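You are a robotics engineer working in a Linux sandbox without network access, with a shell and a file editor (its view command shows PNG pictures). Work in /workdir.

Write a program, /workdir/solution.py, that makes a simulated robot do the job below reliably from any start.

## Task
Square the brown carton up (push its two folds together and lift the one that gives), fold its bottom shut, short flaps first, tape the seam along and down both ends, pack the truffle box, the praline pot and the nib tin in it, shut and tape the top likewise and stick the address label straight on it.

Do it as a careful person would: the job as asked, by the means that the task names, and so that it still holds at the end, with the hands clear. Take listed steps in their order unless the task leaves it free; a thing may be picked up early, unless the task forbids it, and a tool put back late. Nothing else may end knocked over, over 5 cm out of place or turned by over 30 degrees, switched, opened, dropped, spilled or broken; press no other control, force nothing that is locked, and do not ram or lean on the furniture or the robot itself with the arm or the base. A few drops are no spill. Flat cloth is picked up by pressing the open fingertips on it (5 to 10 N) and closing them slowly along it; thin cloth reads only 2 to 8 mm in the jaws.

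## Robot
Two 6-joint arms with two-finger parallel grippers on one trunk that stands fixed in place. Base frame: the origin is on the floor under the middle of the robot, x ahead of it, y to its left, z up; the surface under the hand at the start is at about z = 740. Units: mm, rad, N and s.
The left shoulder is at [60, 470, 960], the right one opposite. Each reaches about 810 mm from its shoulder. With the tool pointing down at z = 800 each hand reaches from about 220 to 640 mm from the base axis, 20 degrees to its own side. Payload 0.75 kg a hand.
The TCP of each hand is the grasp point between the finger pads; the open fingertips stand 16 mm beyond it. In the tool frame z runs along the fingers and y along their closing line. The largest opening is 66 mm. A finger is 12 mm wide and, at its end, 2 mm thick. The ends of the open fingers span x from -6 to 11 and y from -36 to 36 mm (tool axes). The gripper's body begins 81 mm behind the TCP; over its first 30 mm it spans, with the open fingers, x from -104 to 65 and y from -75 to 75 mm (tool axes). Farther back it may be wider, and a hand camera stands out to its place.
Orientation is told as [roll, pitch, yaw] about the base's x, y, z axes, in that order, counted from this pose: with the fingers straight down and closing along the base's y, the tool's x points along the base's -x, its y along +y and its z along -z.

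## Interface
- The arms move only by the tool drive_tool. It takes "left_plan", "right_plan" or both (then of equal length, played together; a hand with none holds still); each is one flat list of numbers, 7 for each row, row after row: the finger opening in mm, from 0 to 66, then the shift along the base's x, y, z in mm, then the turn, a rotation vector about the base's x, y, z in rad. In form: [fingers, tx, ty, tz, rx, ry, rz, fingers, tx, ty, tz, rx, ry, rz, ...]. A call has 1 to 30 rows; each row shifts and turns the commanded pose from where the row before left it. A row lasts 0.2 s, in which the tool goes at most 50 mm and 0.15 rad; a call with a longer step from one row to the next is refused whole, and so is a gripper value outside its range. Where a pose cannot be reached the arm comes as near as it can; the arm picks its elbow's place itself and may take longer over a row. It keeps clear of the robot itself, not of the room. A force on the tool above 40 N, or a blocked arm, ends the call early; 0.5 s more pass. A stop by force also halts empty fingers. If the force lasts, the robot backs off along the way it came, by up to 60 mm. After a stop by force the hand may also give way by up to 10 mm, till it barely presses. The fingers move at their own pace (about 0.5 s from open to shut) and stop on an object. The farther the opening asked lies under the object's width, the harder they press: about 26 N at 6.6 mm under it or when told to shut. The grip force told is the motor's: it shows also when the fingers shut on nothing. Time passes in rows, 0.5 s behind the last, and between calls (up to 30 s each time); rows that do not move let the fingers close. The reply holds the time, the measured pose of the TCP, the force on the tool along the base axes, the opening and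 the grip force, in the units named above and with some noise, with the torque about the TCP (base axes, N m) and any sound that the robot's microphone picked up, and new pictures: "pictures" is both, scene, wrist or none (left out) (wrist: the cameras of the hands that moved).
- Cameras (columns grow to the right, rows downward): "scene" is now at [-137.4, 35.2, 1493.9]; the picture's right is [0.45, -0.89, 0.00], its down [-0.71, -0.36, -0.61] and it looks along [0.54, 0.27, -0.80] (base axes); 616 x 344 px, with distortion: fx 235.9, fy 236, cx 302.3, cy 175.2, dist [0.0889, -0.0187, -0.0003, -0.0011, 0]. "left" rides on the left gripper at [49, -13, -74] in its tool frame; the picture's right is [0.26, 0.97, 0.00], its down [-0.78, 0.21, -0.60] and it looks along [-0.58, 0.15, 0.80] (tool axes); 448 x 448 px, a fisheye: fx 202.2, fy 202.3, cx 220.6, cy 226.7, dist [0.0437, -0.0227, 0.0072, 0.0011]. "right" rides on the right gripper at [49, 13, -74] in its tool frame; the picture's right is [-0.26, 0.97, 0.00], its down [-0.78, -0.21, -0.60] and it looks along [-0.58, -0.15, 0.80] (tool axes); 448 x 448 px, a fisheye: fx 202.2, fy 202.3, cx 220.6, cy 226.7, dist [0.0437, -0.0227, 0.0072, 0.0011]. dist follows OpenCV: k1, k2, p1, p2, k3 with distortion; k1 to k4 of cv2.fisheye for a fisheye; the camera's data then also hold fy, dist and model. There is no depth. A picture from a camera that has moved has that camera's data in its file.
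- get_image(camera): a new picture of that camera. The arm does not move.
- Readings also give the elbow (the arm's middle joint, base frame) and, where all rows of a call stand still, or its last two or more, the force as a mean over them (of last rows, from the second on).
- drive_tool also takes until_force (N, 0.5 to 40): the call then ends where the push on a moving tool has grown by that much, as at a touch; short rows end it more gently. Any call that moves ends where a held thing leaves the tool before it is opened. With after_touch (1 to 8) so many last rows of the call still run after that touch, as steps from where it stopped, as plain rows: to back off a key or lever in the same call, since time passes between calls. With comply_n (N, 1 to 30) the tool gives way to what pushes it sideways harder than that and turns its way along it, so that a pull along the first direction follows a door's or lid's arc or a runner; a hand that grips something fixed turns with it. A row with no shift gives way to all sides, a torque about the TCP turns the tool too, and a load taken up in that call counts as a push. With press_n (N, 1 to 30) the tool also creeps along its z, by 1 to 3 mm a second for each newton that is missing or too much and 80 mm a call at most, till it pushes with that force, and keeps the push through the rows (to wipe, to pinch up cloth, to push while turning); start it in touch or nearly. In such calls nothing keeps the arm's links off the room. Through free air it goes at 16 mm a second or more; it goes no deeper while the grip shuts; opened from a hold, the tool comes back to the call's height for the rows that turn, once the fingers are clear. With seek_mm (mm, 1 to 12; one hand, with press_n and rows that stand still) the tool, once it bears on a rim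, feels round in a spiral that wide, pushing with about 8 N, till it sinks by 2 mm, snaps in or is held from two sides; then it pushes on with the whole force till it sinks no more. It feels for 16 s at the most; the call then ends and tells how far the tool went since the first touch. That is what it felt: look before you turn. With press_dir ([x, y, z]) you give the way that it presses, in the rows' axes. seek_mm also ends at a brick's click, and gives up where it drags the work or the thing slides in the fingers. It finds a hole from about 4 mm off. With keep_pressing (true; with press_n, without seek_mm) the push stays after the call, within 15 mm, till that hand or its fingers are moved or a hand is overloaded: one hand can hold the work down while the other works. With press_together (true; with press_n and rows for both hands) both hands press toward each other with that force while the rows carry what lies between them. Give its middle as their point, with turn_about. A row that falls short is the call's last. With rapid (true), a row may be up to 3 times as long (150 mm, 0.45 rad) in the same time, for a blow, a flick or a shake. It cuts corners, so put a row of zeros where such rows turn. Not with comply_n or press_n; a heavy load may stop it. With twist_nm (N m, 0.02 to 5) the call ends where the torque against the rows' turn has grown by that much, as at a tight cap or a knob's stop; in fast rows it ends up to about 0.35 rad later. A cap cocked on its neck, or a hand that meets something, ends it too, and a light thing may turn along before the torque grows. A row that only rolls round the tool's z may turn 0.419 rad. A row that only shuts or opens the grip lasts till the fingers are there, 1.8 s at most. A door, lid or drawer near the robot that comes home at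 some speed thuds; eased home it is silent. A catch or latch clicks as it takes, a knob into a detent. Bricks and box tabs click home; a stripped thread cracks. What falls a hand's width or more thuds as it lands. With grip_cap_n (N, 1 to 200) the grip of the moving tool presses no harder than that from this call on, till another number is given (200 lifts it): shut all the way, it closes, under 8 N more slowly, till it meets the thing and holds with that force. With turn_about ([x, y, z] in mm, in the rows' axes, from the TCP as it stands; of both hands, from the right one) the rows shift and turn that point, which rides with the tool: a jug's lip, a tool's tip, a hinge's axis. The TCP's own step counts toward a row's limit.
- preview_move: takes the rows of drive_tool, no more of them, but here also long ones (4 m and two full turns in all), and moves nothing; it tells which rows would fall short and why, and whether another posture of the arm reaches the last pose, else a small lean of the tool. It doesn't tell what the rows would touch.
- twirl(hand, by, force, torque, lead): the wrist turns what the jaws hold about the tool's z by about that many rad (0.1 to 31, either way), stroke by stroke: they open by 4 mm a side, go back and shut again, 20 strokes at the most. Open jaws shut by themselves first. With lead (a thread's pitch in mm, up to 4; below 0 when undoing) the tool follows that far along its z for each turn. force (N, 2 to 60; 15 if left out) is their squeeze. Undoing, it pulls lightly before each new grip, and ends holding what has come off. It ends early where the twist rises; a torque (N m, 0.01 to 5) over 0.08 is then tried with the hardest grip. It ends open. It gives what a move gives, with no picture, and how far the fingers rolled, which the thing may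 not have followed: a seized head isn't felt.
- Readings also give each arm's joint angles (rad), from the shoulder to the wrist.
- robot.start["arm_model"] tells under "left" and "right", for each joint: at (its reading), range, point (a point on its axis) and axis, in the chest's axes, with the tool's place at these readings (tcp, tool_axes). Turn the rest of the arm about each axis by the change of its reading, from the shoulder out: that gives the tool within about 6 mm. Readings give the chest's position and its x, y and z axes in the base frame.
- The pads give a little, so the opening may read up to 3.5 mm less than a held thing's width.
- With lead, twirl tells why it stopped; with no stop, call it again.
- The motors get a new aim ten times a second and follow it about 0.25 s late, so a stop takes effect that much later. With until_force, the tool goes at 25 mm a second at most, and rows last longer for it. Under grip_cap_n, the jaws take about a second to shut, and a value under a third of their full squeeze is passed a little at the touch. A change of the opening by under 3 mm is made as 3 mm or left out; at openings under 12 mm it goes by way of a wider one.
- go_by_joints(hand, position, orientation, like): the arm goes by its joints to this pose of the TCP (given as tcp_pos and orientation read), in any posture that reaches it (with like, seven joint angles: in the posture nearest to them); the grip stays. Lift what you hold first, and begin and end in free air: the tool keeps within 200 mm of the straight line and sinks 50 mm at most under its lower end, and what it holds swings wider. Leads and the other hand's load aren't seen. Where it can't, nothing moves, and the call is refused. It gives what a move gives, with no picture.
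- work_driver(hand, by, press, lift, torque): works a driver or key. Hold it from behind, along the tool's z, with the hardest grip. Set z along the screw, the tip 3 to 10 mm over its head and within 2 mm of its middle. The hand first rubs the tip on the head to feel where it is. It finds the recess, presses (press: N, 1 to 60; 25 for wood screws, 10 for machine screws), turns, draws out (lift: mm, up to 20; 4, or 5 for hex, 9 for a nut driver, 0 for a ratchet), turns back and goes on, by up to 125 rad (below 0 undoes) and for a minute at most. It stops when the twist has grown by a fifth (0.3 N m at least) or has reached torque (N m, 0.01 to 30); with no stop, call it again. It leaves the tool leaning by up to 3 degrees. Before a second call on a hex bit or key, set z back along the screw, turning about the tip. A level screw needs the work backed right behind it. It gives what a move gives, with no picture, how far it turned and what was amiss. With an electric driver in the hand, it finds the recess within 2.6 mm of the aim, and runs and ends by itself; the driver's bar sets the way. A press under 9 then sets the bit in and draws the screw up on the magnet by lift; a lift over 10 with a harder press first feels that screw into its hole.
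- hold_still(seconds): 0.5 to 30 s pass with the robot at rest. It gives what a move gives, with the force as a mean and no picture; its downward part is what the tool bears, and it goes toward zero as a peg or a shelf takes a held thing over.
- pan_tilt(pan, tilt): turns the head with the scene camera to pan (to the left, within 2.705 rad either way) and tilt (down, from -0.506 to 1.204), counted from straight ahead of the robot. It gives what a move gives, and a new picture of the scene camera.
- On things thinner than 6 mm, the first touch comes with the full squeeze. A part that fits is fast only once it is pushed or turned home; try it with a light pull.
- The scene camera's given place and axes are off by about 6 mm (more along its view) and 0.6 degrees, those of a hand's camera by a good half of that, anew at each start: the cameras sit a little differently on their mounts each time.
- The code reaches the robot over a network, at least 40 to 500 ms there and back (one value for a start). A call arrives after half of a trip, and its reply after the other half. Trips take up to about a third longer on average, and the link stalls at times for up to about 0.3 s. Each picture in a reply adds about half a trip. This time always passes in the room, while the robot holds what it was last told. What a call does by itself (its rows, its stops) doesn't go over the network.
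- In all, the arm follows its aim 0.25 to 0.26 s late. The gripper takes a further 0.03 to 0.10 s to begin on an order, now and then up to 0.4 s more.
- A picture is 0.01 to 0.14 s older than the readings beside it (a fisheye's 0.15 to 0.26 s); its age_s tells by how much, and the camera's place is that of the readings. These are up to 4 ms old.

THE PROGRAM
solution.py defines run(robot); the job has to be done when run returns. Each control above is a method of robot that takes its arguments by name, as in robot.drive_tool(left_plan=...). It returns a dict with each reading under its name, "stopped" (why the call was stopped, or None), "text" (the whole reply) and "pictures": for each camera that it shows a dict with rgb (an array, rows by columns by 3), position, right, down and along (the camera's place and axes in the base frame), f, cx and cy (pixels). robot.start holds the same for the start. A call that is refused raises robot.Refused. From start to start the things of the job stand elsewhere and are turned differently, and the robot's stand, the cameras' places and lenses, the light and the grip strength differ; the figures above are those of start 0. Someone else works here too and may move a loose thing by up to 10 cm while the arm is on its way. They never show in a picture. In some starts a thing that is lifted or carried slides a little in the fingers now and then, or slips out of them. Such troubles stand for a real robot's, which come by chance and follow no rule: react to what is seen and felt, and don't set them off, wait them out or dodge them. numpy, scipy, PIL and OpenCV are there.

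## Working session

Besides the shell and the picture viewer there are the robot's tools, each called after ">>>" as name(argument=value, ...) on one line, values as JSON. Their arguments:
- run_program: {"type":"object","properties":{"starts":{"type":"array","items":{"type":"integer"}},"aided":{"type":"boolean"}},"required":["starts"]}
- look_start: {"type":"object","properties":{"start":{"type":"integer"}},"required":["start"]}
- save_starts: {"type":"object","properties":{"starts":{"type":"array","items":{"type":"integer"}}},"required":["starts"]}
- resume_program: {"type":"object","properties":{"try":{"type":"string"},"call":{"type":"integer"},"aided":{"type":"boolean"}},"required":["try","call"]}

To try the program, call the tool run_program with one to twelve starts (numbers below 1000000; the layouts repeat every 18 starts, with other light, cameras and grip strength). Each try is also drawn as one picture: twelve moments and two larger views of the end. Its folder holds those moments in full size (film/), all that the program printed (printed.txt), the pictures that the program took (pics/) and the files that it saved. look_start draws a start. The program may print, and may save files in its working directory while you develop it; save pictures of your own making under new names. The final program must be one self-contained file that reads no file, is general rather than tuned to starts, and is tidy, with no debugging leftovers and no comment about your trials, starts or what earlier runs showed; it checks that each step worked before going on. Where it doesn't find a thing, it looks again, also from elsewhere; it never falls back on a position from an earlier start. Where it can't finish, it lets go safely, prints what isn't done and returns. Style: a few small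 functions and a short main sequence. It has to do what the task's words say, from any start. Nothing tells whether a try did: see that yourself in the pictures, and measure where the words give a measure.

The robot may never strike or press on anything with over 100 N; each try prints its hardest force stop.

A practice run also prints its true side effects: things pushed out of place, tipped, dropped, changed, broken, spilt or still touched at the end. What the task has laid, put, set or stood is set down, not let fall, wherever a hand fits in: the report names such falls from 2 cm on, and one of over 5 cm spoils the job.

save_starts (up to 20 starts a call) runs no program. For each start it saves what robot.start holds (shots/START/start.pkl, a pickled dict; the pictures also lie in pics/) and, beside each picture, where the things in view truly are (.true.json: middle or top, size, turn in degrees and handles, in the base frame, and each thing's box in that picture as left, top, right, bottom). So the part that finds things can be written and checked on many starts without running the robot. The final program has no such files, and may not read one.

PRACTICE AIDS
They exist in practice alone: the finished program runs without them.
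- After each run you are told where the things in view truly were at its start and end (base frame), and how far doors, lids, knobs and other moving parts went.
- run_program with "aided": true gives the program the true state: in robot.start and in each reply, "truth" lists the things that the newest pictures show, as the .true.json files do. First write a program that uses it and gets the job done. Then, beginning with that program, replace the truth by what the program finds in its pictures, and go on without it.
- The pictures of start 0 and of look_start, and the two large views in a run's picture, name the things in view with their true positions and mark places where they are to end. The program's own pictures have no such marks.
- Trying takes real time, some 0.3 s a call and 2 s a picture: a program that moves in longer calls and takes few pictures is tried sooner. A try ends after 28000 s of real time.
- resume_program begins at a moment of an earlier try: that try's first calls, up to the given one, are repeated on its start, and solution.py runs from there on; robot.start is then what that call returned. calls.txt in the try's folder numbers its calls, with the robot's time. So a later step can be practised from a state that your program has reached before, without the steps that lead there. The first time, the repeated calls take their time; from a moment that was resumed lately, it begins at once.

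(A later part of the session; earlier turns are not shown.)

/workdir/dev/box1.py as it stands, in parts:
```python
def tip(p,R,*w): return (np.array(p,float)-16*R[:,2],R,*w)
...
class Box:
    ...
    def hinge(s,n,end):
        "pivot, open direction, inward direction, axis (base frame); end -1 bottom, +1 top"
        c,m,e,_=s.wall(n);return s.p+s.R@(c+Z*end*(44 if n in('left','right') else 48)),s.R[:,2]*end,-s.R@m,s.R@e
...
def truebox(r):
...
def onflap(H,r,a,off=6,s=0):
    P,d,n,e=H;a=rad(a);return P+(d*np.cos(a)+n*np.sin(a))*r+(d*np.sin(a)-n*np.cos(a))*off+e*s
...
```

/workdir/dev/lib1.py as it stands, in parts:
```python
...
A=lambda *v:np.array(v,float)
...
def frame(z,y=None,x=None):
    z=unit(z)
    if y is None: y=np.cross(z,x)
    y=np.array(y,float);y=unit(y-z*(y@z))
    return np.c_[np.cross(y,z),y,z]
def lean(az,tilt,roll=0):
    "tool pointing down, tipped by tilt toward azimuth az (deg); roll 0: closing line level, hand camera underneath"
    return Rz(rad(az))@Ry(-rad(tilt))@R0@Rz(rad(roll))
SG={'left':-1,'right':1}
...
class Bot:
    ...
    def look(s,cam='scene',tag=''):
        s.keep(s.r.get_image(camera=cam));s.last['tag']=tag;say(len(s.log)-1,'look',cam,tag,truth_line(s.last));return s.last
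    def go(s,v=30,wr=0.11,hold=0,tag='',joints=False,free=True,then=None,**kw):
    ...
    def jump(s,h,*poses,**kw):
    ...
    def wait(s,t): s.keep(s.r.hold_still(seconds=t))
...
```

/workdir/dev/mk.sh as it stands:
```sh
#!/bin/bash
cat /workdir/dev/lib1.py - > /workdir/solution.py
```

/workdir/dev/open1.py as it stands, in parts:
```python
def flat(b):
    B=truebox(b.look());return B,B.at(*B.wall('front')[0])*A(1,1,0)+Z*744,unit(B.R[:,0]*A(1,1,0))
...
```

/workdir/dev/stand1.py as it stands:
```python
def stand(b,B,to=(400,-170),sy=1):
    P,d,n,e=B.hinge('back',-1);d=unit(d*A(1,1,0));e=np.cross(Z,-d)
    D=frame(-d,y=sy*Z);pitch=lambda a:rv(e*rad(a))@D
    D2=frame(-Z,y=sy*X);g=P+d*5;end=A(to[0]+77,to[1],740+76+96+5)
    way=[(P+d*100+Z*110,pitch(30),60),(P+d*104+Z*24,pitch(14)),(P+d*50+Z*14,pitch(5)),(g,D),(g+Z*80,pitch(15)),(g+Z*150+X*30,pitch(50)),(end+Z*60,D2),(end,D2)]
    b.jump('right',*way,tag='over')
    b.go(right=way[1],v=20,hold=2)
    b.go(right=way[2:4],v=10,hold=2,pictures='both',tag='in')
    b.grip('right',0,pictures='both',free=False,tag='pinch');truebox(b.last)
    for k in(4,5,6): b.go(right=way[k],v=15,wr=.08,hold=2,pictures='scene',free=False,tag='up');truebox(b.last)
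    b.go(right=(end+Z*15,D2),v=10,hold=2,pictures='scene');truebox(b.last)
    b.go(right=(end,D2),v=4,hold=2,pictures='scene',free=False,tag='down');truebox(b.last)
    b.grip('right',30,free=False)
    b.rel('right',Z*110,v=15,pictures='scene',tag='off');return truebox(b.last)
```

>>> run_program(starts=[0], aided=true)

```text
start 0: the program ran to its end; ended at 123 s after 47 calls; force stops 0; side effects: none; picture: runs/024_start0/film.png
truly, at the start (base frame, mm): truffle box middle [578.0, 88.0, 757.0], turned 3.0 degrees; brown carton inside top [438.0, -55.0, 818.0], turned -90.0 degrees; praline pot middle [405.0, 134.0, 773.0], turned 6.0 degrees; nib tin middle [380.0, 346.0, 776.0], turned 5.0 degrees; address label middle [615.0, 200.0, 815.0], turned -90.0 degrees; brown carton left bottom flap middle [398.0, -20.0, 748.0], turned to 0.0 degrees (shut 90.0, open 0.0); brown carton front bottom flap middle [394.0, -55.0, 742.0], turned to 0.0 degrees (shut 90.0, open 0.0); brown carton back bottom flap middle [394.0, -205.0, 751.0], turned to 0.0 degrees (shut 90.0, open 0.0); brown carton left wall middle [480.0, -20.0, 748.0], turned to 2.0 degrees (shut 90.0, open 0.0); brown carton back wall middle [480.0, -205.0, 751.0], turned to 178.0 degrees (shut 90.0, open 0.0); brown carton left top flap middle [562.0, -20.0, 748.0], turned to 0.0 degrees (shut 90.0, open 0.0); brown carton front top flap middle [566.0, -55.0, 742.0], turned to 0.0 degrees (shut 90.0, open 0.0)
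truly, at the end (base frame, mm): brown carton middle [325.0, -104.0, 864.0], turned -89.0 degrees; truffle box middle [578.0, 88.0, 757.0], turned 3.0 degrees; brown carton inside top [401.0, -103.0, 906.0], turned -89.0 degrees; praline pot middle [405.0, 134.0, 773.0], turned 6.0 degrees; nib tin middle [380.0, 346.0, 776.0], turned 5.0 degrees; address label middle [615.0, 200.0, 815.0], turned -90.0 degrees; brown carton right bottom flap middle [403.0, -216.0, 946.0], turned to 1.5 degrees (shut 90.0, open 0.0); brown carton right wall middle [403.0, -217.0, 864.0], turned to 88.2 degrees (shut 90.0, open 0.0); brown carton front bottom flap middle [325.0, -104.0, 950.0], turned to 0.2 degrees (shut 90.0, open 0.0); brown carton back bottom flap middle [478.0, -107.0, 950.0], turned to 0.0 degrees (shut 90.0, open 0.0); brown carton right top flap middle [403.0, -217.0, 782.0], turned to -0.0 degrees (shut 90.0, open 0.0); brown carton back wall middle [478.0, -107.0, 864.0], turned to 91.8 degrees (shut 90.0, open 0.0); brown carton left bottom flap middle [400.0, 6.0, 946.0], turned to 0.0 degrees (shut 90.0, open 0.0); brown carton front top flap middle [325.0, -104.0, 778.0], turned to 0.5 degrees (shut 90.0, open 0.0); brown carton back top flap middle [478.0, -107.0, 778.0], turned to 0.1 degrees (shut 90.0, open 0.0); brown carton left wall middle [400.0, 6.0, 864.0], turned to 88.2 degrees (shut 90.0, open 0.0)
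truly, parts that move: brown carton left bottom flap turns from 90 (shut) to 0 (open) degrees: 0 at the start, 0 to 0 on the way, 0 at the end; brown carton front bottom flap turns from 90 (shut) to 0 (open) degrees: 0 at the start, 0 to 0.2 on the way, 0.2 at the end; brown carton back bottom flap turns from 90 (shut) to 0 (open) degrees: 0 at the start, 0 to 0 on the way, 0 at the end; brown carton left wall turns from 90 (shut) to 0 (open) degrees: 2 at the start, 2 to 135 on the way, 88.2 at the end; brown carton back wall turns from 90 (shut) to 0 (open) degrees: 178 at the start, 45 to 178 on the way, 91.8 at the end; brown carton left top flap turns from 90 (shut) to 0 (open) degrees: 0 at the start, 0 to 0 on the way, 0 at the end; brown carton front top flap turns from 90 (shut) to 0 (open) degrees: 0 at the start, 0 to 0.5 on the way, 0.5 at the end; brown carton back top flap turns from 90 (shut) to 0 (open) degrees: 0 at the start, 0 to 0.1 on the way, 0.1 at the end
```

```bash
cd /workdir; cut -c1-210 runs/024_start0/log.txt | tail -n +24; S=260 N=5 python3 dev/show.py - scene $(seq 24 50)
```

```text
21 a135 t56  R [ 414 -222  866] e[ 7.1 -0.3  9.2] 1.8d F[-5 -6 13] w66.0 | rw=135 rtf=-0 bw=45 rbf=-0 btf=0 ftf=0 bbf=0 fbf=0 lw=135 ltf=0
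23 back t70  R [ 407 -373  912] e[2.1 1.5 3.4] 1.1d F[ 1  0 -1] w66.0 | 
24  t71  R [ 407 -413  954] e[3.2 1.1 5.7] 1.1d F[ 2  1 -4] w66.0 | rbf=-0 bw=88 btf=0 bbf=0 ftf=0 fbf=0 lw=92 ltf=0 lbf=-0
    box [ 404. -199.  819.] a [ 0.05  1.   -0.  ] c [ 1.   -0.05 -0.  ] th 92 n10 e2.0
   >> taken
25 look scene  rbf=-0 bw=88 btf=0 bbf=0 ftf=0 fbf=0 lw=92 ltf=0 lbf=-0
    box [ 404. -199.  819.] a [ 0.05  1.   -0.  ] c [ 1.   -0.05 -0.  ] th 92 n10 e2.0
26 over t78  R [ 255 -188 1008] e[-1.4 -0.3  2.7] 0.5d F[ 1  6 -1] w60.1 | 
27  t80  R [ 254 -189  913] e[ 1.5 -0.8 -6.8] 0.8d F[1 0 3] w60.1 | 
28 in t83  R [ 350 -192  894] e[-1.1  1.4 -1.4] 0.7d F[-1 -3  4] w60.1 | bbf=0 bw=88 lbf=-0 lw=92 btf=0 rbf=-0 rw=92 fbf=0 ltf=0 rtf=-0
29 pinch t84  R [ 351 -191  895] e[-0.7  1.9 -0.4] 0.2d F[-1 -1  3] w2.6 | bbf=0 bw=88 lbf=-0 btf=0 lw=92 rbf=-0 rw=92 fbf=0 ltf=0 rtf=-0
    box [ 404. -198.  819.] a [0.05 1.   0.  ] c [ 1.   -0.05 -0.  ] th 92 n11 e2.2
30 up t86  R [ 351 -192  979] e[-0.3  1.5  3.1] 0.7d F[ 0  1 -5] w2.6 | bbf=0 bw=90 lbf=-0 btf=0 lw=90 rbf=-0 rw=90 fbf=0 ltf=0 rtf=-0
    box [ 382. -196.  889.] a [0.06 1.   0.01] c [ 0.96 -0.05 -0.27] th 90 n11 e1.7
31 up t89  R [ 381 -193 1049] e[ 0.1 -0.1  3.7] 0.3d F[-3 -4 -2] w2.6 | bbf=0 bw=90 lbf=-0 btf=0 lw=90 rbf=-0 rw=90 fbf=0 ltf=0 rtf=-0
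    box [ 356. -195.  957.] a [ 0.06  1.   -0.01] c [ 0.64 -0.04 -0.76] th 90 n11 e1.7
32 up t92  R [ 475 -170  981] e[-1.7 -0.5  4.1] 0.6d F[-9 -5 -4] w2.6 | bbf=0 bw=90 lbf=-0 btf=0 lw=90 rbf=-0 rw=90 fbf=0 ltf=0 rtf=-0
    box [ 398. -171.  926.] a [ 0.01  1.   -0.02] c [ 0.01 -0.02 -1.  ] th 90 n11 e2.2
33  t94  R [ 477 -169  935] e[-0.   0.8  3.4] 0.4d F[0 0 2] w2.6 | bbf=0 bw=90 lbf=-0 btf=0 lw=90 rbf=-0 rw=90 fbf=0 ltf=0 rtf=-0
    box [ 400. -171.  880.] a [ 0.    1.   -0.02] c [ 0.01 -0.02 -1.  ] th 90 n11 e1.7
34 down t96  R [ 478 -171  920] e[ 1.3 -0.9  2.9] 0.1d F[-1  0  5] w2.6 | bbf=0 bw=90 lbf=-0 btf=0 lw=90 rbf=-0 rw=90 fbf=0 ltf=0 rtf=-0
    box [ 400. -173.  865.] a [-0.    1.   -0.01] c [-0.   -0.01 -1.  ] th 90 n11 e1.8
35  t97  R [ 478 -171  917] e[ 1.2 -1.2  0.3] 0.3d F[0 1 2] w29.6 | 
36 off t99  R [ 478 -172 1028] e[ 0.9 -1.9  0.7] 0.5d F[-9 -6 -3] w29.6 | bbf=0 lbf=0 rbf=-0 bw=90 fbf=0 lw=90 rw=90 btf=0 ltf=0 rtf=-0
    box [ 400. -174.  864.] a [-0.01  1.    0.  ] c [-0.  0. -1.] th 90 n11 e1.1
37  t103  R [ 401 -322 1037] e[0.2 0.5 3. ] 0.5d F[7 1 2] w0.0 | 
38  t105  R [ 402 -318  983] e[ 1.1 -0.2 -1.5] 0.1d F[0 0 3] w0.0 | 
39 f15 t107  R [ 401 -285  984] e[ 0.1 -0.7 -0.4] 0.5d F[-5 -3  0] w0.0 | rbf=0 rw=89 fbf=0 bbf=0 bw=91 rtf=-0 lbf=0 ftf=0 btf=0 lw=89
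    box [ 401. -159.  864.] a [-0.  1. -0.] c [-0. -0. -1.] th 89 n11 e0.9
40 f30 t109  R [ 401 -269  980] e[-0.2 -0.6 -0.3] 0.5d F[-5 -2  0] w0.0 | rbf=0 rw=89 fbf=0 bbf=0 bw=91 rtf=-0 lbf=0 ftf=0 btf=0 lw=89
    box [ 401. -143.  864.] a [-0.01  1.    0.  ] c [ 0.  0. -1.] th 89 n11 e1.5
41 f50 t110  R [ 402 -251  968] e[ 0.4 -0.2 -0.3] 0.5d F[-5 -3  1] w0.0 | rbf=1 rw=89 bbf=0 fbf=0 bw=91 rtf=-0 lbf=0 btf=0 ftf=0 lw=89
    box [ 401. -125.  864.] a [-0.01  1.    0.  ] c [ 0.  0. -1.] th 89 n11 e1.3
42 f70 t112  R [ 401 -236  948] e[-0.2 -0.2  0.2] 0.5d F[0 0 3] w0.0 | rbf=2 rw=88 bbf=0 fbf=0 bw=92 rtf=-0 btf=0 ftf=0 lbf=0 lw=88
    box [ 401. -111.  864.] a [-0.01  1.   -0.  ] c [-0. -0. -1.] th 88 n11 e1.0
43 f90 t114  R [ 401 -231  926] e[ 0.1  0.  -0.2] 0.3d F[ 0 -1  3] w0.0 | rbf=2 rw=88 rtf=-0 bbf=0 fbf=0 bw=92 btf=0 ftf=0 lbf=0 lw=88
    box [ 402. -105.  864.] a [-0.01  1.    0.  ] c [ 0.  0. -1.] th 88 n11 e1.7
   >> taken
45 look scene  rbf=2 rw=88 rtf=-0 fbf=0 bbf=0 bw=92 ftf=0 btf=0 lbf=0 lw=88
46 back t123  R [ 400 -291  987] e[-1.5  0.6  1.7] 0.3d F[ 6  2 -2] w0.0 | rbf=2 rw=88 fbf=0 bbf=0 rtf=-0 bw=92 lbf=0 ftf=0 btf=0 lw=88
    box [ 402. -105.  864.] a [-0.01  1.    0.  ] c [ 0.  0. -1.] th 88 n11 e1.7
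```

View /tmp/m.png

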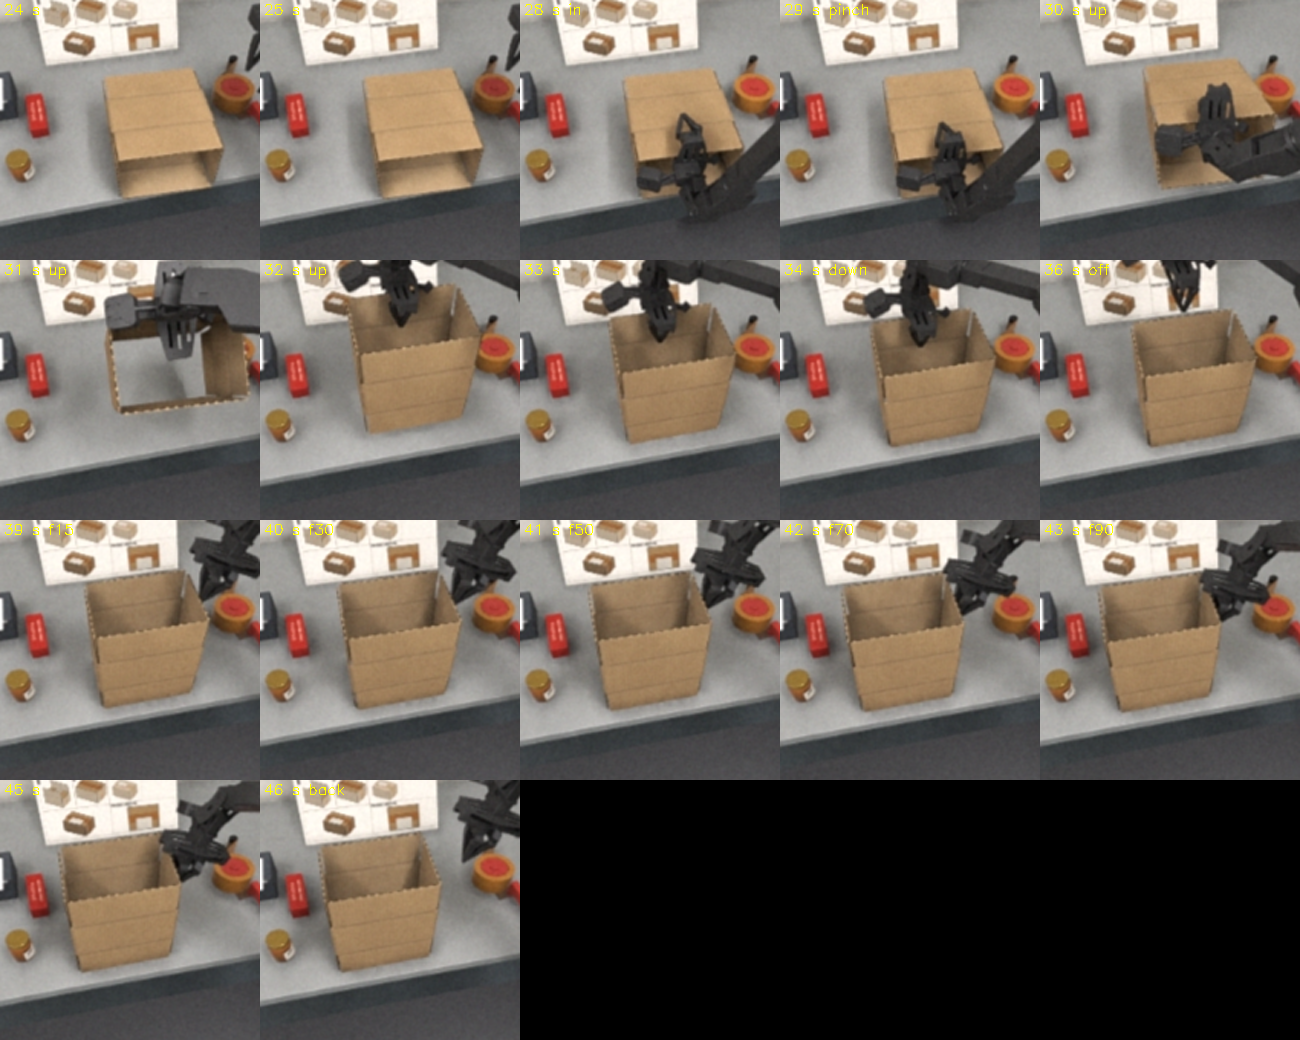

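```bash
cd /workdir
sed -n 35,38p runs/024_start0/calls.txt
cat > dev/e13.py <<'E'
def main(b):
    B=truebox(b.look());H={'left':B.hinge('left',-1),'right':B.hinge('right',-1)}
    def f(h,r,a,off,t): return tip(onflap(H[h],r,a,off),lean(90*SG[h],t,0),50)
    both=lambda *k:{h:f(h,*k) for h in SG}
    for h in SG: p,R,w=f(h,55,0,40,55);b.jump(h,(p+Z*50,R,w),f(h,50,90,4,50))
    b.go(**both(58,0,15,55),v=15,hold=2)
    for a,r,t in ((10,58,55),(30,58,55),(50,55,55),(70,50,52),(92,45,50)):
        b.go(**both(r,a,7,t),v=6,hold=2,pictures='scene',tag='f%d'%a,free=False);truebox(b.last)
    b.wait(8);b.look()
    for a in (70,50,30,10): b.go(**both(50,a,10,55),v=10,hold=2,pictures='scene',tag='back')
    truebox(b.last)
    b.wait(8);b.look()
E
cat dev/box1.py dev/e13.py | dev/mk.sh; Q=1 python3 dev/dry.py 024 36 | tail -14
```

```text
35 95.6 s drive_tool
36 97.2 s drive_tool
37 99.3 s drive_tool
38 103.2 s drive_tool
      q [ 0.75  0.41  1.42  0.97  0.82 -1.33] [ 0.62  0.6   0.79  0.    1.76 -0.94]
      q [ 0.75  0.41  1.42  0.97  0.82 -1.33] [-0.1   0.03  1.96  0.97  1.41 -1.97]
      q [ 0.79  0.51  1.41  1.04  0.74 -1.42] [-0.02  0.1   2.04  1.03  1.27 -2.07]
      q [ 0.81  0.55  1.33  1.    0.73 -1.36] [ 0.03  0.1   2.04  1.05  1.23 -2.04]
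      q [ 0.84  0.61  1.25  0.97  0.73 -1.31] [ 0.09  0.11  2.05  1.08  1.18 -2.03]
      q [ 0.86  0.67  1.2   0.97  0.71 -1.29] [ 0.13  0.14  2.06  1.11  1.13 -2.05]
      q [ 0.87  0.71  1.14  0.87  0.72 -1.21] [ 0.17  0.16  2.06  1.09  1.07 -2.04]
      q [ 0.88  0.74  1.12  0.84  0.72 -1.18] [ 0.18  0.19  2.07  1.08  1.03 -2.05]
      q [ 0.86  0.7   1.19  0.99  0.69 -1.32] [ 0.15  0.17  2.07  1.14  1.1  -2.09]
      q [ 0.85  0.65  1.23  0.98  0.71 -1.32] [ 0.11  0.14  2.06  1.11  1.14 -2.06]
      q [ 0.83  0.6   1.29  1.    0.72 -1.35] [ 0.07  0.12  2.06  1.08  1.19 -2.06]
      q [ 0.81  0.55  1.36  1.03  0.72 -1.4 ] [ 0.02  0.11  2.05  1.05  1.23 -2.07]
ok
```

>>> resume_program(try="024_start0", call=37, aided=true)

```text
start 0: the program ran to its end; ended at 141 s after 17 calls; force stops 0; side effects: none; picture: runs/025_start0/film.png
truly, at the start (base frame, mm): truffle box middle [578.0, 88.0, 757.0], turned 3.0 degrees; brown carton inside top [438.0, -55.0, 818.0], turned -90.0 degrees; praline pot middle [405.0, 134.0, 773.0], turned 6.0 degrees; nib tin middle [380.0, 346.0, 776.0], turned 5.0 degrees; address label middle [615.0, 200.0, 815.0], turned -90.0 degrees; brown carton left bottom flap middle [398.0, -20.0, 748.0], turned to 0.0 degrees (shut 90.0, open 0.0); brown carton front bottom flap middle [394.0, -55.0, 742.0], turned to 0.0 degrees (shut 90.0, open 0.0); brown carton back bottom flap middle [394.0, -205.0, 751.0], turned to 0.0 degrees (shut 90.0, open 0.0); brown carton left wall middle [480.0, -20.0, 748.0], turned to 2.0 degrees (shut 90.0, open 0.0); brown carton back wall middle [480.0, -205.0, 751.0], turned to 178.0 degrees (shut 90.0, open 0.0); brown carton left top flap middle [562.0, -20.0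, 748.0], turned to 0.0 degrees (shut 90.0, open 0.0); brown carton front top flap middle [566.0, -55.0, 742.0], turned to 0.0 degrees (shut 90.0, open 0.0)
truly, at the end (base frame, mm): brown carton middle [320.0, -170.0, 864.0], turned -88.0 degrees; truffle box middle [578.0, 88.0, 757.0], turned 3.0 degrees; brown carton inside top [397.0, -168.0, 906.0], turned -88.0 degrees; praline pot middle [405.0, 134.0, 773.0], turned 6.0 degrees; nib tin middle [380.0, 346.0, 776.0], turned 5.0 degrees; address label middle [615.0, 200.0, 815.0], turned -90.0 degrees; brown carton right bottom flap middle [400.0, -251.0, 930.0], turned to 55.4 degrees (shut 90.0, open 0.0); brown carton left bottom flap middle [393.0, -86.0, 935.0], turned to 45.1 degrees (shut 90.0, open 0.0); brown carton right wall middle [400.0, -282.0, 864.0], turned to 87.8 degrees (shut 90.0, open 0.0); brown carton left wall middle [393.0, -59.0, 864.0], turned to 87.8 degrees (shut 90.0, open 0.0); brown carton back bottom flap middle [474.0, -171.0, 950.0], turned to 0.1 degrees (shut 90.0, open 0.0); brown carton front bottom flap middle [320.0, -170.0, 950.0], turned to 0.2 degrees (shut 90.0, open 0.0); brown carton back wall middle [474.0, -171.0, 864.0], turned to 92.2 degrees (shut 90.0, open 0.0); brown carton right top flap middle [400.0, -282.0, 782.0], turned to -0.0 degrees (shut 90.0, open 0.0); brown carton left top flap middle [393.0, -59.0, 782.0], turned to 0.0 degrees (shut 90.0, open 0.0); brown carton back top flap middle [474.0, -171.0, 778.0], turned to -1.0 degrees (shut 90.0, open 0.0)
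truly, parts that move: brown carton left bottom flap turns from 90 (shut) to 0 (open) degrees: 0 at the start, 0 to 78.8 on the way, 45.1 at the end; brown carton front bottom flap turns from 90 (shut) to 0 (open) degrees: 0 at the start, 0 to 0.2 on the way, 0.2 at the end; brown carton back bottom flap turns from 90 (shut) to 0 (open) degrees: 0 at the start, 0 to 0.1 on the way, 0.1 at the end; brown carton left wall turns from 90 (shut) to 0 (open) degrees: 2 at the start, 2 to 135 on the way, 87.8 at the end; brown carton back wall turns from 90 (shut) to 0 (open) degrees: 178 at the start, 45 to 178 on the way, 92.2 at the end; brown carton left top flap turns from 90 (shut) to 0 (open) degrees: 0 at the start, 0 to 0 on the way, 0 at the end; brown carton front top flap turns from 90 (shut) to 0 (open) degrees: 0 at the start, 0 to 2.2 on the way, 1.8 at the end; brown carton back top flap turns from 90 (shut) to 0 (open) degrees: 0 at the start, -1.3 to 0.1 on the way, -1 at the end
```

```bash
cd /workdir; cut -c1-230 $(ls -d runs/* | tail -1)/log.txt; S=260 N=6 python3 dev/show.py - scene
```

```text
   >> taken
1 look scene  bbf=0 lbf=0 rbf=-0 bw=90 fbf=0 lw=90 rw=90 btf=0 ltf=0 ftf=0
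    box [ 401. -174.  864.] a [-0.01  1.    0.  ] c [ 0.  0. -1.] th 90 n11 e1.3
2  t103  L [ 399   -9 1016] e[-0.5  0.2 -5.9] 0.7d F[-6  5 -1] w49.9 | 
3  t107  R [ 401 -337 1019] e[ 0.2  1.8 -2.8] 1.0d F[ 7 -1 -1] w49.7 | 
4  t109  L [401 -35 976] e[ 1.  -1.   0.9] 0.1d F[-5  5  1] w49.9 R [ 403 -315  971] e[ 1.7 -0.7 -3.9] 0.3d F[0 0 2] w49.7 | 
5 f10 t111  L [404 -50 975] e[ 3.8  2.3 -0.6] 0.3d F[-7  8  0] w49.9 R [ 402 -299  971] e[ 0.5 -2.6 -4.7] 0.8d F[ 3 -3 -1] w49.7 | rbf=4 lbf=4 rw=89 lw=89 fbf=0 bbf=0 bw=91 ltf=0 ftf=0 btf=0
    box [ 401. -169.  864.] a [-0.01  1.   -0.  ] c [-0. -0. -1.] th 89 n11 e1.5
6 f30 t113  L [410 -65 971] e[10.4  7.2 -0. ] 0.8d F[-6 12  1] w49.9 R [ 404 -285  971] e[ 3.  -8.4 -0.3] 0.8d F[-2 -6  3] w49.7 | rbf=18 lbf=18 rw=89 lw=89 bbf=0 fbf=0 bw=91 ltf=0 btf=0 ftf=0
    box [ 401. -169.  864.] a [-0.01  1.   -0.  ] c [-0. -0. -1.] th 89 n11 e1.5
7 f50 t114  L [411 -80 962] e[11.5  6.   4.1] 0.8d F[-6 11  3] w49.9 R [ 406 -268  961] e[ 4.7 -6.3  2.6] 1.2d F[ 0 -5  6] w49.7 | rbf=39 lbf=36 lw=89 bbf=0 fbf=0 bw=91 ltf=0 btf=0 ftf=0
    box [ 402. -169.  864.] a [-0.02  1.   -0.  ] c [ 0. -0. -1.] th 89 n10 e1.6
8 f70 t116  L [409 -91 952] e[ 9.3  3.1 10.2] 1.7d F[-3  6  5] w49.9 R [ 404 -254  945] e[ 3.2 -0.   3.5] 1.3d F[ 0 -1  7] w49.4 | rbf=66 lbf=54 lw=89 bbf=0 fbf=0 bw=91 ltf=0 btf=-1 ftf=1
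    box [ 400. -169.  864.] a [-0.01  1.   -0.  ] c [ 0. -0. -1.] th 89 n10 e1.4
9 f92 t118  L [406 -95 934] e[ 5.9  0.3 10.4] 1.7d F[-2  4  6] w49.9 R [ 402 -251  926] e[1.2 2.  2.7] 0.9d F[1 0 5] w49.7 | rbf=92 lbf=76 lw=89 bbf=0 fbf=0 bw=91 ltf=0 btf=-1 ftf=2
    box [ 399. -169.  864.] a [-0.01  1.   -0.  ] c [ 0. -0. -1.] th 89 n10 e1.6
   >> taken
11 look scene  rbf=95 lbf=79 lw=89 bbf=0 fbf=0 bw=91 ltf=0 btf=-1 ftf=2
12 back t128  L [404 -91 944] e[4.2 1.3 0.2] 0.4d F[ 7 -6 -1] w49.9 R [ 402 -255  945] e[0.7 0.4 1.6] 0.1d F[ 5  0 -2] w49.7 | rbf=66 lbf=62 lw=89 bbf=0 fbf=0 bw=91 ltf=0 btf=-1 ftf=2
13 back t129  L [396 -84 956] e[-3.6 -2.8 -1.1] 0.5d F[ 8 -9 -2] w49.9 R [ 399 -266  958] e[-1.7  0.7  0.6] 0.2d F[ 1  0 -4] w49.7 | lbf=45 rbf=55 lw=88 fbf=0 bbf=0 bw=92 ltf=0 btf=-1 ftf=2
14 back t131  L [400 -65 965] e[ 0.3 -0.2 -0.3] 0.2d F[ 7 -8 -2] w49.9 R [ 400 -283  966] e[-0.9  0.1  0.8] 0.2d F[ 1  1 -5] w49.7 | lbf=45 rbf=55 lw=88 bbf=0 fbf=0 bw=92 ltf=0 btf=-1 ftf=2
15 back t132  L [401 -48 969] e[0.7 0.2 0.7] 0.3d F[  8 -10  -2] w49.9 R [ 401 -300  968] e[ 0.1  0.3 -0.5] 0.3d F[ 1  2 -4] w49.7 | rbf=55 lbf=45 lw=88 bbf=0 fbf=0 bw=92 ltf=0 btf=-1 ftf=2
    box [ 397. -171.  864.] a [-0.03  1.   -0.  ] c [ 0. -0. -1.] th 88 n10 e1.1
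   >> taken
17 look scene  rbf=55 lbf=45 lw=88 bbf=0 fbf=0 bw=92 ltf=0 btf=-1 ftf=2
```

View /tmp/m.png

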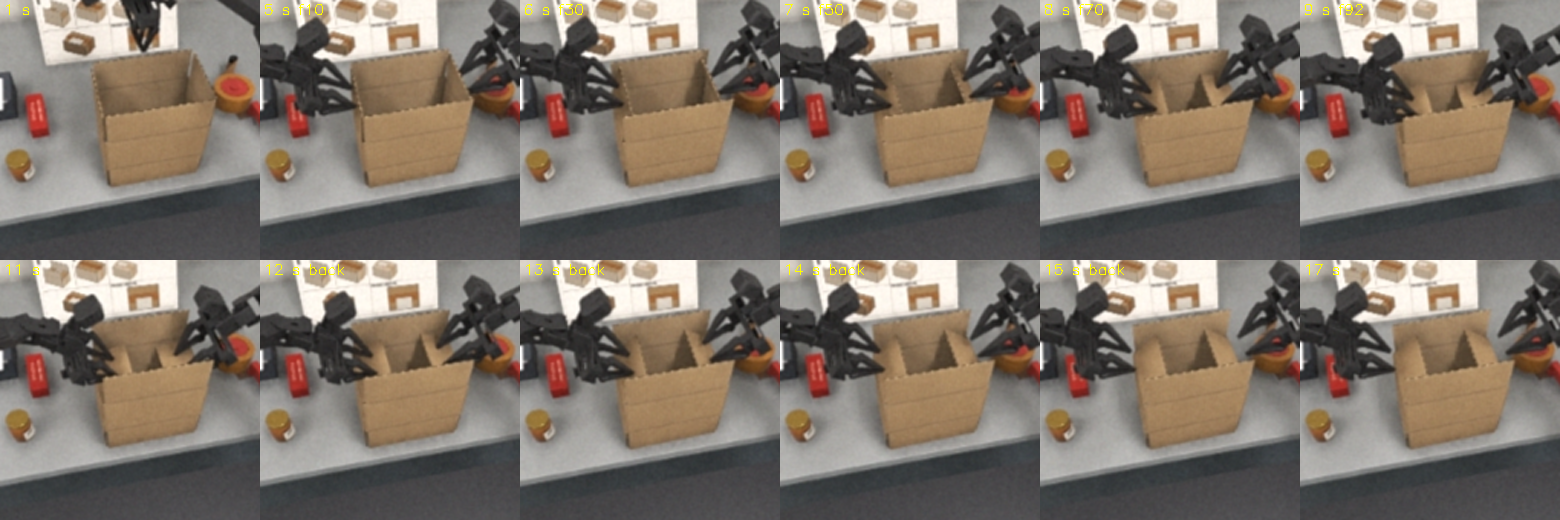

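```bash
cd /workdir
tail -4 runs/025_start0/calls.txt
cat > dev/e14.py <<'E'
def main(b):
    B=truebox(b.look());H={'left':B.hinge('front',-1),'right':B.hinge('back',-1)}
    def f(h,r,a,off,t): return tip(onflap(H[h],r,a,off),lean({'left':-55,'right':125}[h],t,0),0)
    both=lambda *k:{h:f(h,*k) for h in SG}
    b.go(**{h:(b.arm[h].p+Z*70,b.arm[h].R) for h in SG})
    b.go(**both(125,0,30,50),v=25,hold=2)
    b.go(**both(62,0,18,50),v=15,hold=2)
    for a,r,t in ((10,62,50),(25,62,50),(40,62,50),(55,60,50),(70,58,50),(85,55,50),(100,55,50)):
        b.go(**both(r,a,6,t),v=6,hold=2,pictures='scene',tag='f%d'%a,free=False);truebox(b.last)
    b.wait(8);b.look()
    for a in (70,50,30): b.go(**both(58,a,10,50),v=10,hold=2,pictures='scene',tag='back')
    truebox(b.last)
E
cat dev/box1.py dev/e14.py | dev/mk.sh; Q=1 python3 dev/dry.py 025 15 | tail -14
```

```text
51 130.7 s drive_tool
52 132.1 s drive_tool
53 140.7 s hold_still
54 140.7 s get_image
REACH right [ 512. -180. 1061.]
      q [ 1.31  0.62  0.93 -0.38  0.79  0.5 ] [ 0.3   0.91  0.39  0.92  1.98 -1.56]
      q [ 1.29  0.66  1.08 -0.45  0.61  0.59] [ 0.3   0.77  0.86  0.84  1.76 -1.82]
      q [ 1.25  0.68  1.03 -0.39  0.61  0.51] [ 0.31  0.67  1.05  0.83  1.7  -1.88]
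      q [ 1.22  0.7   1.   -0.35  0.61  0.46] [ 0.32  0.61  1.17  0.83  1.65 -1.92]
      q [ 1.19  0.73  0.98 -0.32  0.6   0.42] [ 0.33  0.57  1.27  0.83  1.61 -1.95]
      q [ 1.17  0.76  0.97 -0.31  0.57  0.4 ] [ 0.34  0.54  1.35  0.83  1.56 -1.99]
      q [ 1.16  0.78  0.98 -0.3   0.54  0.39] [ 0.34  0.54  1.41  0.83  1.52 -2.03]
      q [ 1.16  0.79  1.   -0.32  0.51  0.41] [ 0.34  0.55  1.44  0.83  1.49 -2.06]
      q [ 1.16  0.81  1.02 -0.34  0.47  0.43] [ 0.34  0.57  1.46  0.84  1.47 -2.09]
      q [ 1.17  0.77  0.98 -0.3   0.55  0.39] [ 0.34  0.54  1.4   0.83  1.53 -2.02]
      q [ 1.19  0.74  0.98 -0.32  0.58  0.42] [ 0.33  0.56  1.3   0.83  1.59 -1.97]
      q [ 1.22  0.71  1.01 -0.36  0.6   0.47] [ 0.32  0.62  1.17  0.83  1.65 -1.92]
ok
```

```bash
cd /workdir; sed -i "s/'right':125/'right':110/; s/both(125,0,30,50)/both(103,0,22,50)/" dev/e14.py; cat dev/box1.py dev/e14.py | dev/mk.sh; python3 dev/dry.py 025 15 | tail -14
```

```text
ok
```

>>> resume_program(try="025_start0", call=53, aided=true)

```text
start 0: the program ran to its end; ended at 172 s after 16 calls; force stops 0; side effects: order box front bottom is still touched; order box back bottom is still touched; picture: runs/026_start0/film.png
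truly, at the start (base frame, mm): truffle box middle [578.0, 88.0, 757.0], turned 3.0 degrees; brown carton inside top [438.0, -55.0, 818.0], turned -90.0 degrees; praline pot middle [405.0, 134.0, 773.0], turned 6.0 degrees; nib tin middle [380.0, 346.0, 776.0], turned 5.0 degrees; address label middle [615.0, 200.0, 815.0], turned -90.0 degrees; brown carton left bottom flap middle [398.0, -20.0, 748.0], turned to 0.0 degrees (shut 90.0, open 0.0); brown carton front bottom flap middle [394.0, -55.0, 742.0], turned to 0.0 degrees (shut 90.0, open 0.0); brown carton back bottom flap middle [394.0, -205.0, 751.0], turned to 0.0 degrees (shut 90.0, open 0.0); brown carton left wall middle [480.0, -20.0, 748.0], turned to 2.0 degrees (shut 90.0, open 0.0); brown carton back wall middle [480.0, -205.0, 751.0], turned to 178.0 degrees (shut 90.0, open 0.0); brown carton left top flap middle [562.0, -20.0, 748.0], turned to 0.0 degrees (shut 90.0, open 0.0); brown carton front top flap middle [566.0, -55.0, 742.0], turned to 0.0 degrees (shut 90.0, open 0.0)
truly, at the end (base frame, mm): brown carton middle [311.0, -168.0, 871.0], turned -97.0 degrees; truffle box middle [578.0, 88.0, 757.0], turned 3.0 degrees; praline pot middle [405.0, 134.0, 773.0], turned 6.0 degrees; nib tin middle [380.0, 346.0, 776.0], turned 5.0 degrees; address label middle [615.0, 200.0, 815.0], turned -90.0 degrees; brown carton back bottom flap middle [457.0, -184.0, 964.0], turned to 4.0 degrees (shut 90.0, open 0.0); brown carton front bottom flap middle [310.0, -165.0, 957.0], turned to 3.3 degrees (shut 90.0, open 0.0); brown carton back wall middle [463.0, -188.0, 878.0], turned to 90.5 degrees (shut 90.0, open 0.0); brown carton right bottom flap middle [375.0, -256.0, 943.0], turned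 to 55.3 degrees (shut 90.0, open 0.0); brown carton left bottom flap middle [395.0, -91.0, 943.0], turned to 45.0 degrees (shut 90.0, open 0.0); brown carton left wall middle [401.0, -67.0, 871.0], turned to 89.5 degrees (shut 90.0, open 0.0); brown carton back top flap middle [467.0, -192.0, 792.0], turned to -0.8 degrees (shut 90.0, open 0.0); brown carton front top flap middle [315.0, -172.0, 785.0], turned to 1.3 degrees (shut 90.0, open 0.0); brown carton left top flap middle [404.0, -71.0, 788.0], turned to 0.0 degrees (shut 90.0, open 0.0); red tape gun middle [504.0, -466.0, 769.0], turned 10.0 degrees; leaflet middle [889.0, -160.0, 873.0], turned -90.0 degrees
truly, parts that move: brown carton left bottom flap turns from 90 (shut) to 0 (open) degrees: 0 at the start, 0 to 78.8 on the way, 45 at the end; brown carton front bottom flap turns from 90 (shut) to 0 (open) degrees: 0 at the start, 0 to 4.1 on the way, 3.3 at the end; brown carton back bottom flap turns from 90 (shut) to 0 (open) degrees: 0 at the start, 0 to 4.1 on the way, 4 at the end; brown carton left wall turns from 90 (shut) to 0 (open) degrees: 2 at the start, 2 to 90.2 on the way, 89.5 at the end; brown carton back wall turns from 90 (shut) to 0 (open) degrees: 178 at the start, 89.8 to 178 on the way, 90.5 at the end; brown carton left top flap turns from 90 (shut) to 0 (open) degrees: 0 at the start, 0 to 0 on the way, 0 at the end; brown carton front top flap turns from 90 (shut) to 0 (open) degrees: 0 at the start, 0 to 10 on the way, 1.3 at the end; brown carton right bottom flap turns from 90 (shut) to 0 (open) degrees: -0 at the start, -0 to 95.1 on the way, 55.3 at the end
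```

```bash
cd /workdir; cut -c1-230 $(ls -d runs/* | tail -1)/log.txt; S=260 N=6 python3 dev/show.py - scene
```

```text
   >> taken
1 look scene  rbf=55 lbf=45 rw=88 lw=88 bbf=0 fbf=0 bw=92 rtf=-0 ltf=0 btf=-1
    box [ 397. -171.  864.] a [-0.03  1.   -0.  ] c [-0. -0. -1.] th 88 n11 e1.4
2  t142  L [ 398  -47 1042] e[-1.8  0.2  1.4] 0.5d F[ 1 -1 -4] w49.9 R [ 402 -301 1043] e[-0.4 -0.4  4. ] 0.9d F[ 2  0 -4] w49.7 | 
3  t144  L [ 289 -161 1030] e[-1.3  0.   4.2] 0.6d F[-3 13 -3] w0.0 R [ 501 -182 1023] e[ 0.6 -0.3 -2.1] 0.2d F[-9 -2 -1] w0.0 | 
4  t146  L [ 296 -160  986] e[1.1 0.4 1.6] 0.2d F[ 0 -1  3] w0.0 R [ 497 -183  984] e[ 1.2 -0.9 -0.6] 0.2d F[ 0 -1  3] w0.0 | 
5 f10 t148  L [ 310 -162  984] e[-7.8 -2.3 -0.5] 0.5d F[-6 11 -1] w0.0 R [ 476 -185  985] e[ 2.9 -2.   0.9] 0.3d F[11  2 -1] w0.0 | bbf=2 fbf=2 bw=92 lbf=45 rbf=55 lw=88 rw=88 btf=-1 ftf=2 rtf=-0
    box [ 391. -172.  864.] a [-0.01  1.   -0.  ] c [-0. -0. -1.] th 88 n11 e0.5
6 f25 t149  L [ 305 -170  982] e[-28.5 -11.    1.1] 2.4d F[-10  11   1] w0.0 R [ 467 -192  985] e[10.1 -8.7  4.1] 2.1d F[15  1  1] w0.0 | bbf=4 fbf=3 bw=90 lbf=45 rbf=55 lw=90 rw=90 btf=-1 ftf=2 ltf=0
    box [ 385. -180.  864.] a [ 0.01  1.   -0.  ] c [ 0. -0. -1.] th 90 n11 e1.8
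7 f40 t151  L [ 298 -178  978] e[-50.  -19.4   3.9] 4.2d F[-14  13   3] w0.0 R [ 460 -197  986] e[ 17.5 -12.9  11.9] 4.0d F[20  1  6] w0.0 | fbf=3 bbf=4 bw=90 lbf=45 rbf=55 lw=90 rw=90 ftf=6 btf=-1 ltf=0
    box [ 378. -183.  864.] a [ 0.03  1.   -0.  ] c [ 0. -0. -1.] th 90 n11 e1.8
8 f55 t152  L [ 294 -186  974] e[-64.5 -27.7  11.9] 5.8d F[-16  15   7] w0.0 R [ 457 -200  987] e[ 24.5 -16.   25.2] 6.1d F[23  0 15] w0.0 | fbf=4 bbf=4 bw=90 rbf=55 lbf=45 lw=90 rw=90 ftf=8 btf=-3 ltf=0
    box [ 374. -185.  865.] a [0.04 1.   0.01] c [ 0.01  0.01 -1.  ] th 90 n11 e1.9
9 f70 t154  L [ 290 -192  966] e[-75.3 -34.   18.3] 7.5d F[-20  14  10] w0.0 R [ 456 -201  983] e[ 30.  -16.5  35.5] 7.8d F[23 -1 23] w0.0 | fbf=4 bbf=4 bw=90 rbf=55 lbf=45 rw=90 lw=90 ftf=8 btf=-5 rtf=-0
    box [ 370. -186.  864.] a [0.04 1.   0.  ] c [ 0.  0. -1.] th 90 n11 e1.6
10 f85 t156  L [ 286 -196  959] e[-81.3 -37.9  25.7] 8.6d F[-15   1  14] w0.0 R [ 457 -202  964] e[ 33.4 -17.8  31.1] 8.3d F[21 -3 25] w0.0 | fbf=4 bbf=4 bw=90 rbf=55 lbf=45 rw=90 lw=90 ftf=10 btf=-7 rtf=-0
    box [ 367. -186.  863.] a [0.05 1.   0.  ] c [ 0.  0. -1.] th 90 n11 e1.9
   >> stopped in row 4 (left hand): the arm was blocked (hand on something outside); the commanded pose is now the measured one
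11 f100 t157  L [ 283 -197  952] e[-85.1 -38.9  33.8] 9.5d F[-2  9 -2] w0.0 R [ 458 -204  956] e[ 35.7 -19.8  37.7] 8.9d F[3 1 2] w0.0 | fbf=3 bbf=4 bw=90 rbf=55 lbf=45 rw=90 lw=90 btf=-3 ftf=7 rtf=-0
    box [ 366. -187.  864.] a [0.05 1.   0.  ] c [ 0.  0. -1.] th 90 n11 e1.5
   >> taken
13 look scene  fbf=2 bbf=4 bw=90 rbf=55 lbf=45 rw=90 lw=90 btf=-1 ftf=3 rtf=-0
14 back t168  L [ 281 -194  958] e[-82.5 -35.9   6. ] 7.0d F[-17  12  -1] w0.0 R [ 453 -208  959] e[ 26.2 -23.5   7.9] 5.0d F[ 9 -6  1] w0.0 | bbf=4 fbf=4 bw=90 rbf=55 lbf=45 rw=90 lw=90 btf=-1 ftf=2 rtf=-0
   >> stopped in row 3 (left hand): the arm was blocked; the commanded pose is now the measured one
15 back t169  L [ 283 -193  962] e[-67.4 -33.9  -4.9] 7.1d F[-1  7  0] w0.0 R [ 455 -208  961] e[ 15.3 -24.   -5.9] 5.1d F[4 1 2] w0.0 | bbf=3 fbf=3 bw=90 rbf=55 lbf=45 rw=90 lw=90 btf=-1 ftf=2 rtf=-0
16 back t172  L [ 301 -178  985] e[-32.  -18.8   7.7] 3.2d F[ -2 -11  -3] w0.0 R [ 466 -190  988] e[ 8.9 -7.  10.6] 2.4d F[-2 -2  0] w0.0 | bbf=4 fbf=3 bw=90 rbf=55 lbf=45 rw=90 lw=90 btf=-1 ftf=1 rtf=-0
    box [ 387. -178.  875.] a [ 0.12  0.99 -0.03] c [ 0.04 -0.04 -1.  ] th 90 n11 e1.3
```

View /tmp/m.png

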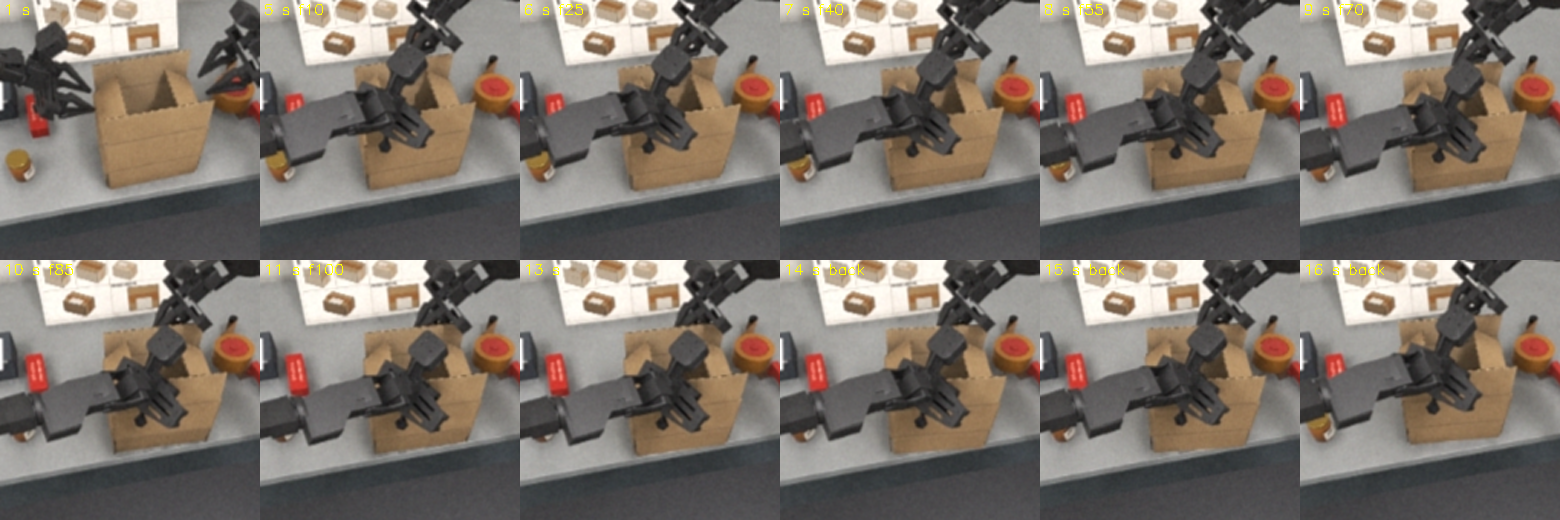

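```bash
cd /workdir
cat > dev/e15.py <<'E'
def crease(b,B,n,ws,t):
    P,d,m,e=B.hinge(n,-1);R=frame(-Z,y=m*np.sign(m[1]))
    at=lambda w,z:tip(P+m*(w/2-4)+Z*z,R,w)
    b.jump('right',at(48,75),at(48,-25))
    b.go(right=at(48,50),v=15,hold=2)
    b.go(right=at(48,0),v=6,hold=2,pictures='scene',free=False)
    b.go(right=at(48,-28),v=5,hold=2,pictures='scene',free=False,tag='down');truebox(b.last)
    for w in ws: b.go(right=at(w,-28),v=3,hold=3,pictures='scene',free=False,tag='w%d'%w)
    b.wait(t);truebox(b.look())
    b.go(right=at(48,-28),v=5,hold=2,free=False)
    b.go(right=at(48,70),v=10,hold=2,pictures='scene',tag='off');return truebox(b.last)
def main(b):
    B=truebox(b.look())
    b.go(left=(A(330,200,1050),lean(-70,40)),right=(b.R.p+Z*50,b.R.R))
    B=crease(b,B,'right',(38,30,24,18),2)
    B=crease(b,B,'right',(38,24,18),20)
    B=crease(b,B,'left',(38,24,18,12),8)
E
cat dev/box1.py dev/e15.py | dev/mk.sh; python3 dev/dry.py 025 15 | tail -14
```

```text
ok
```

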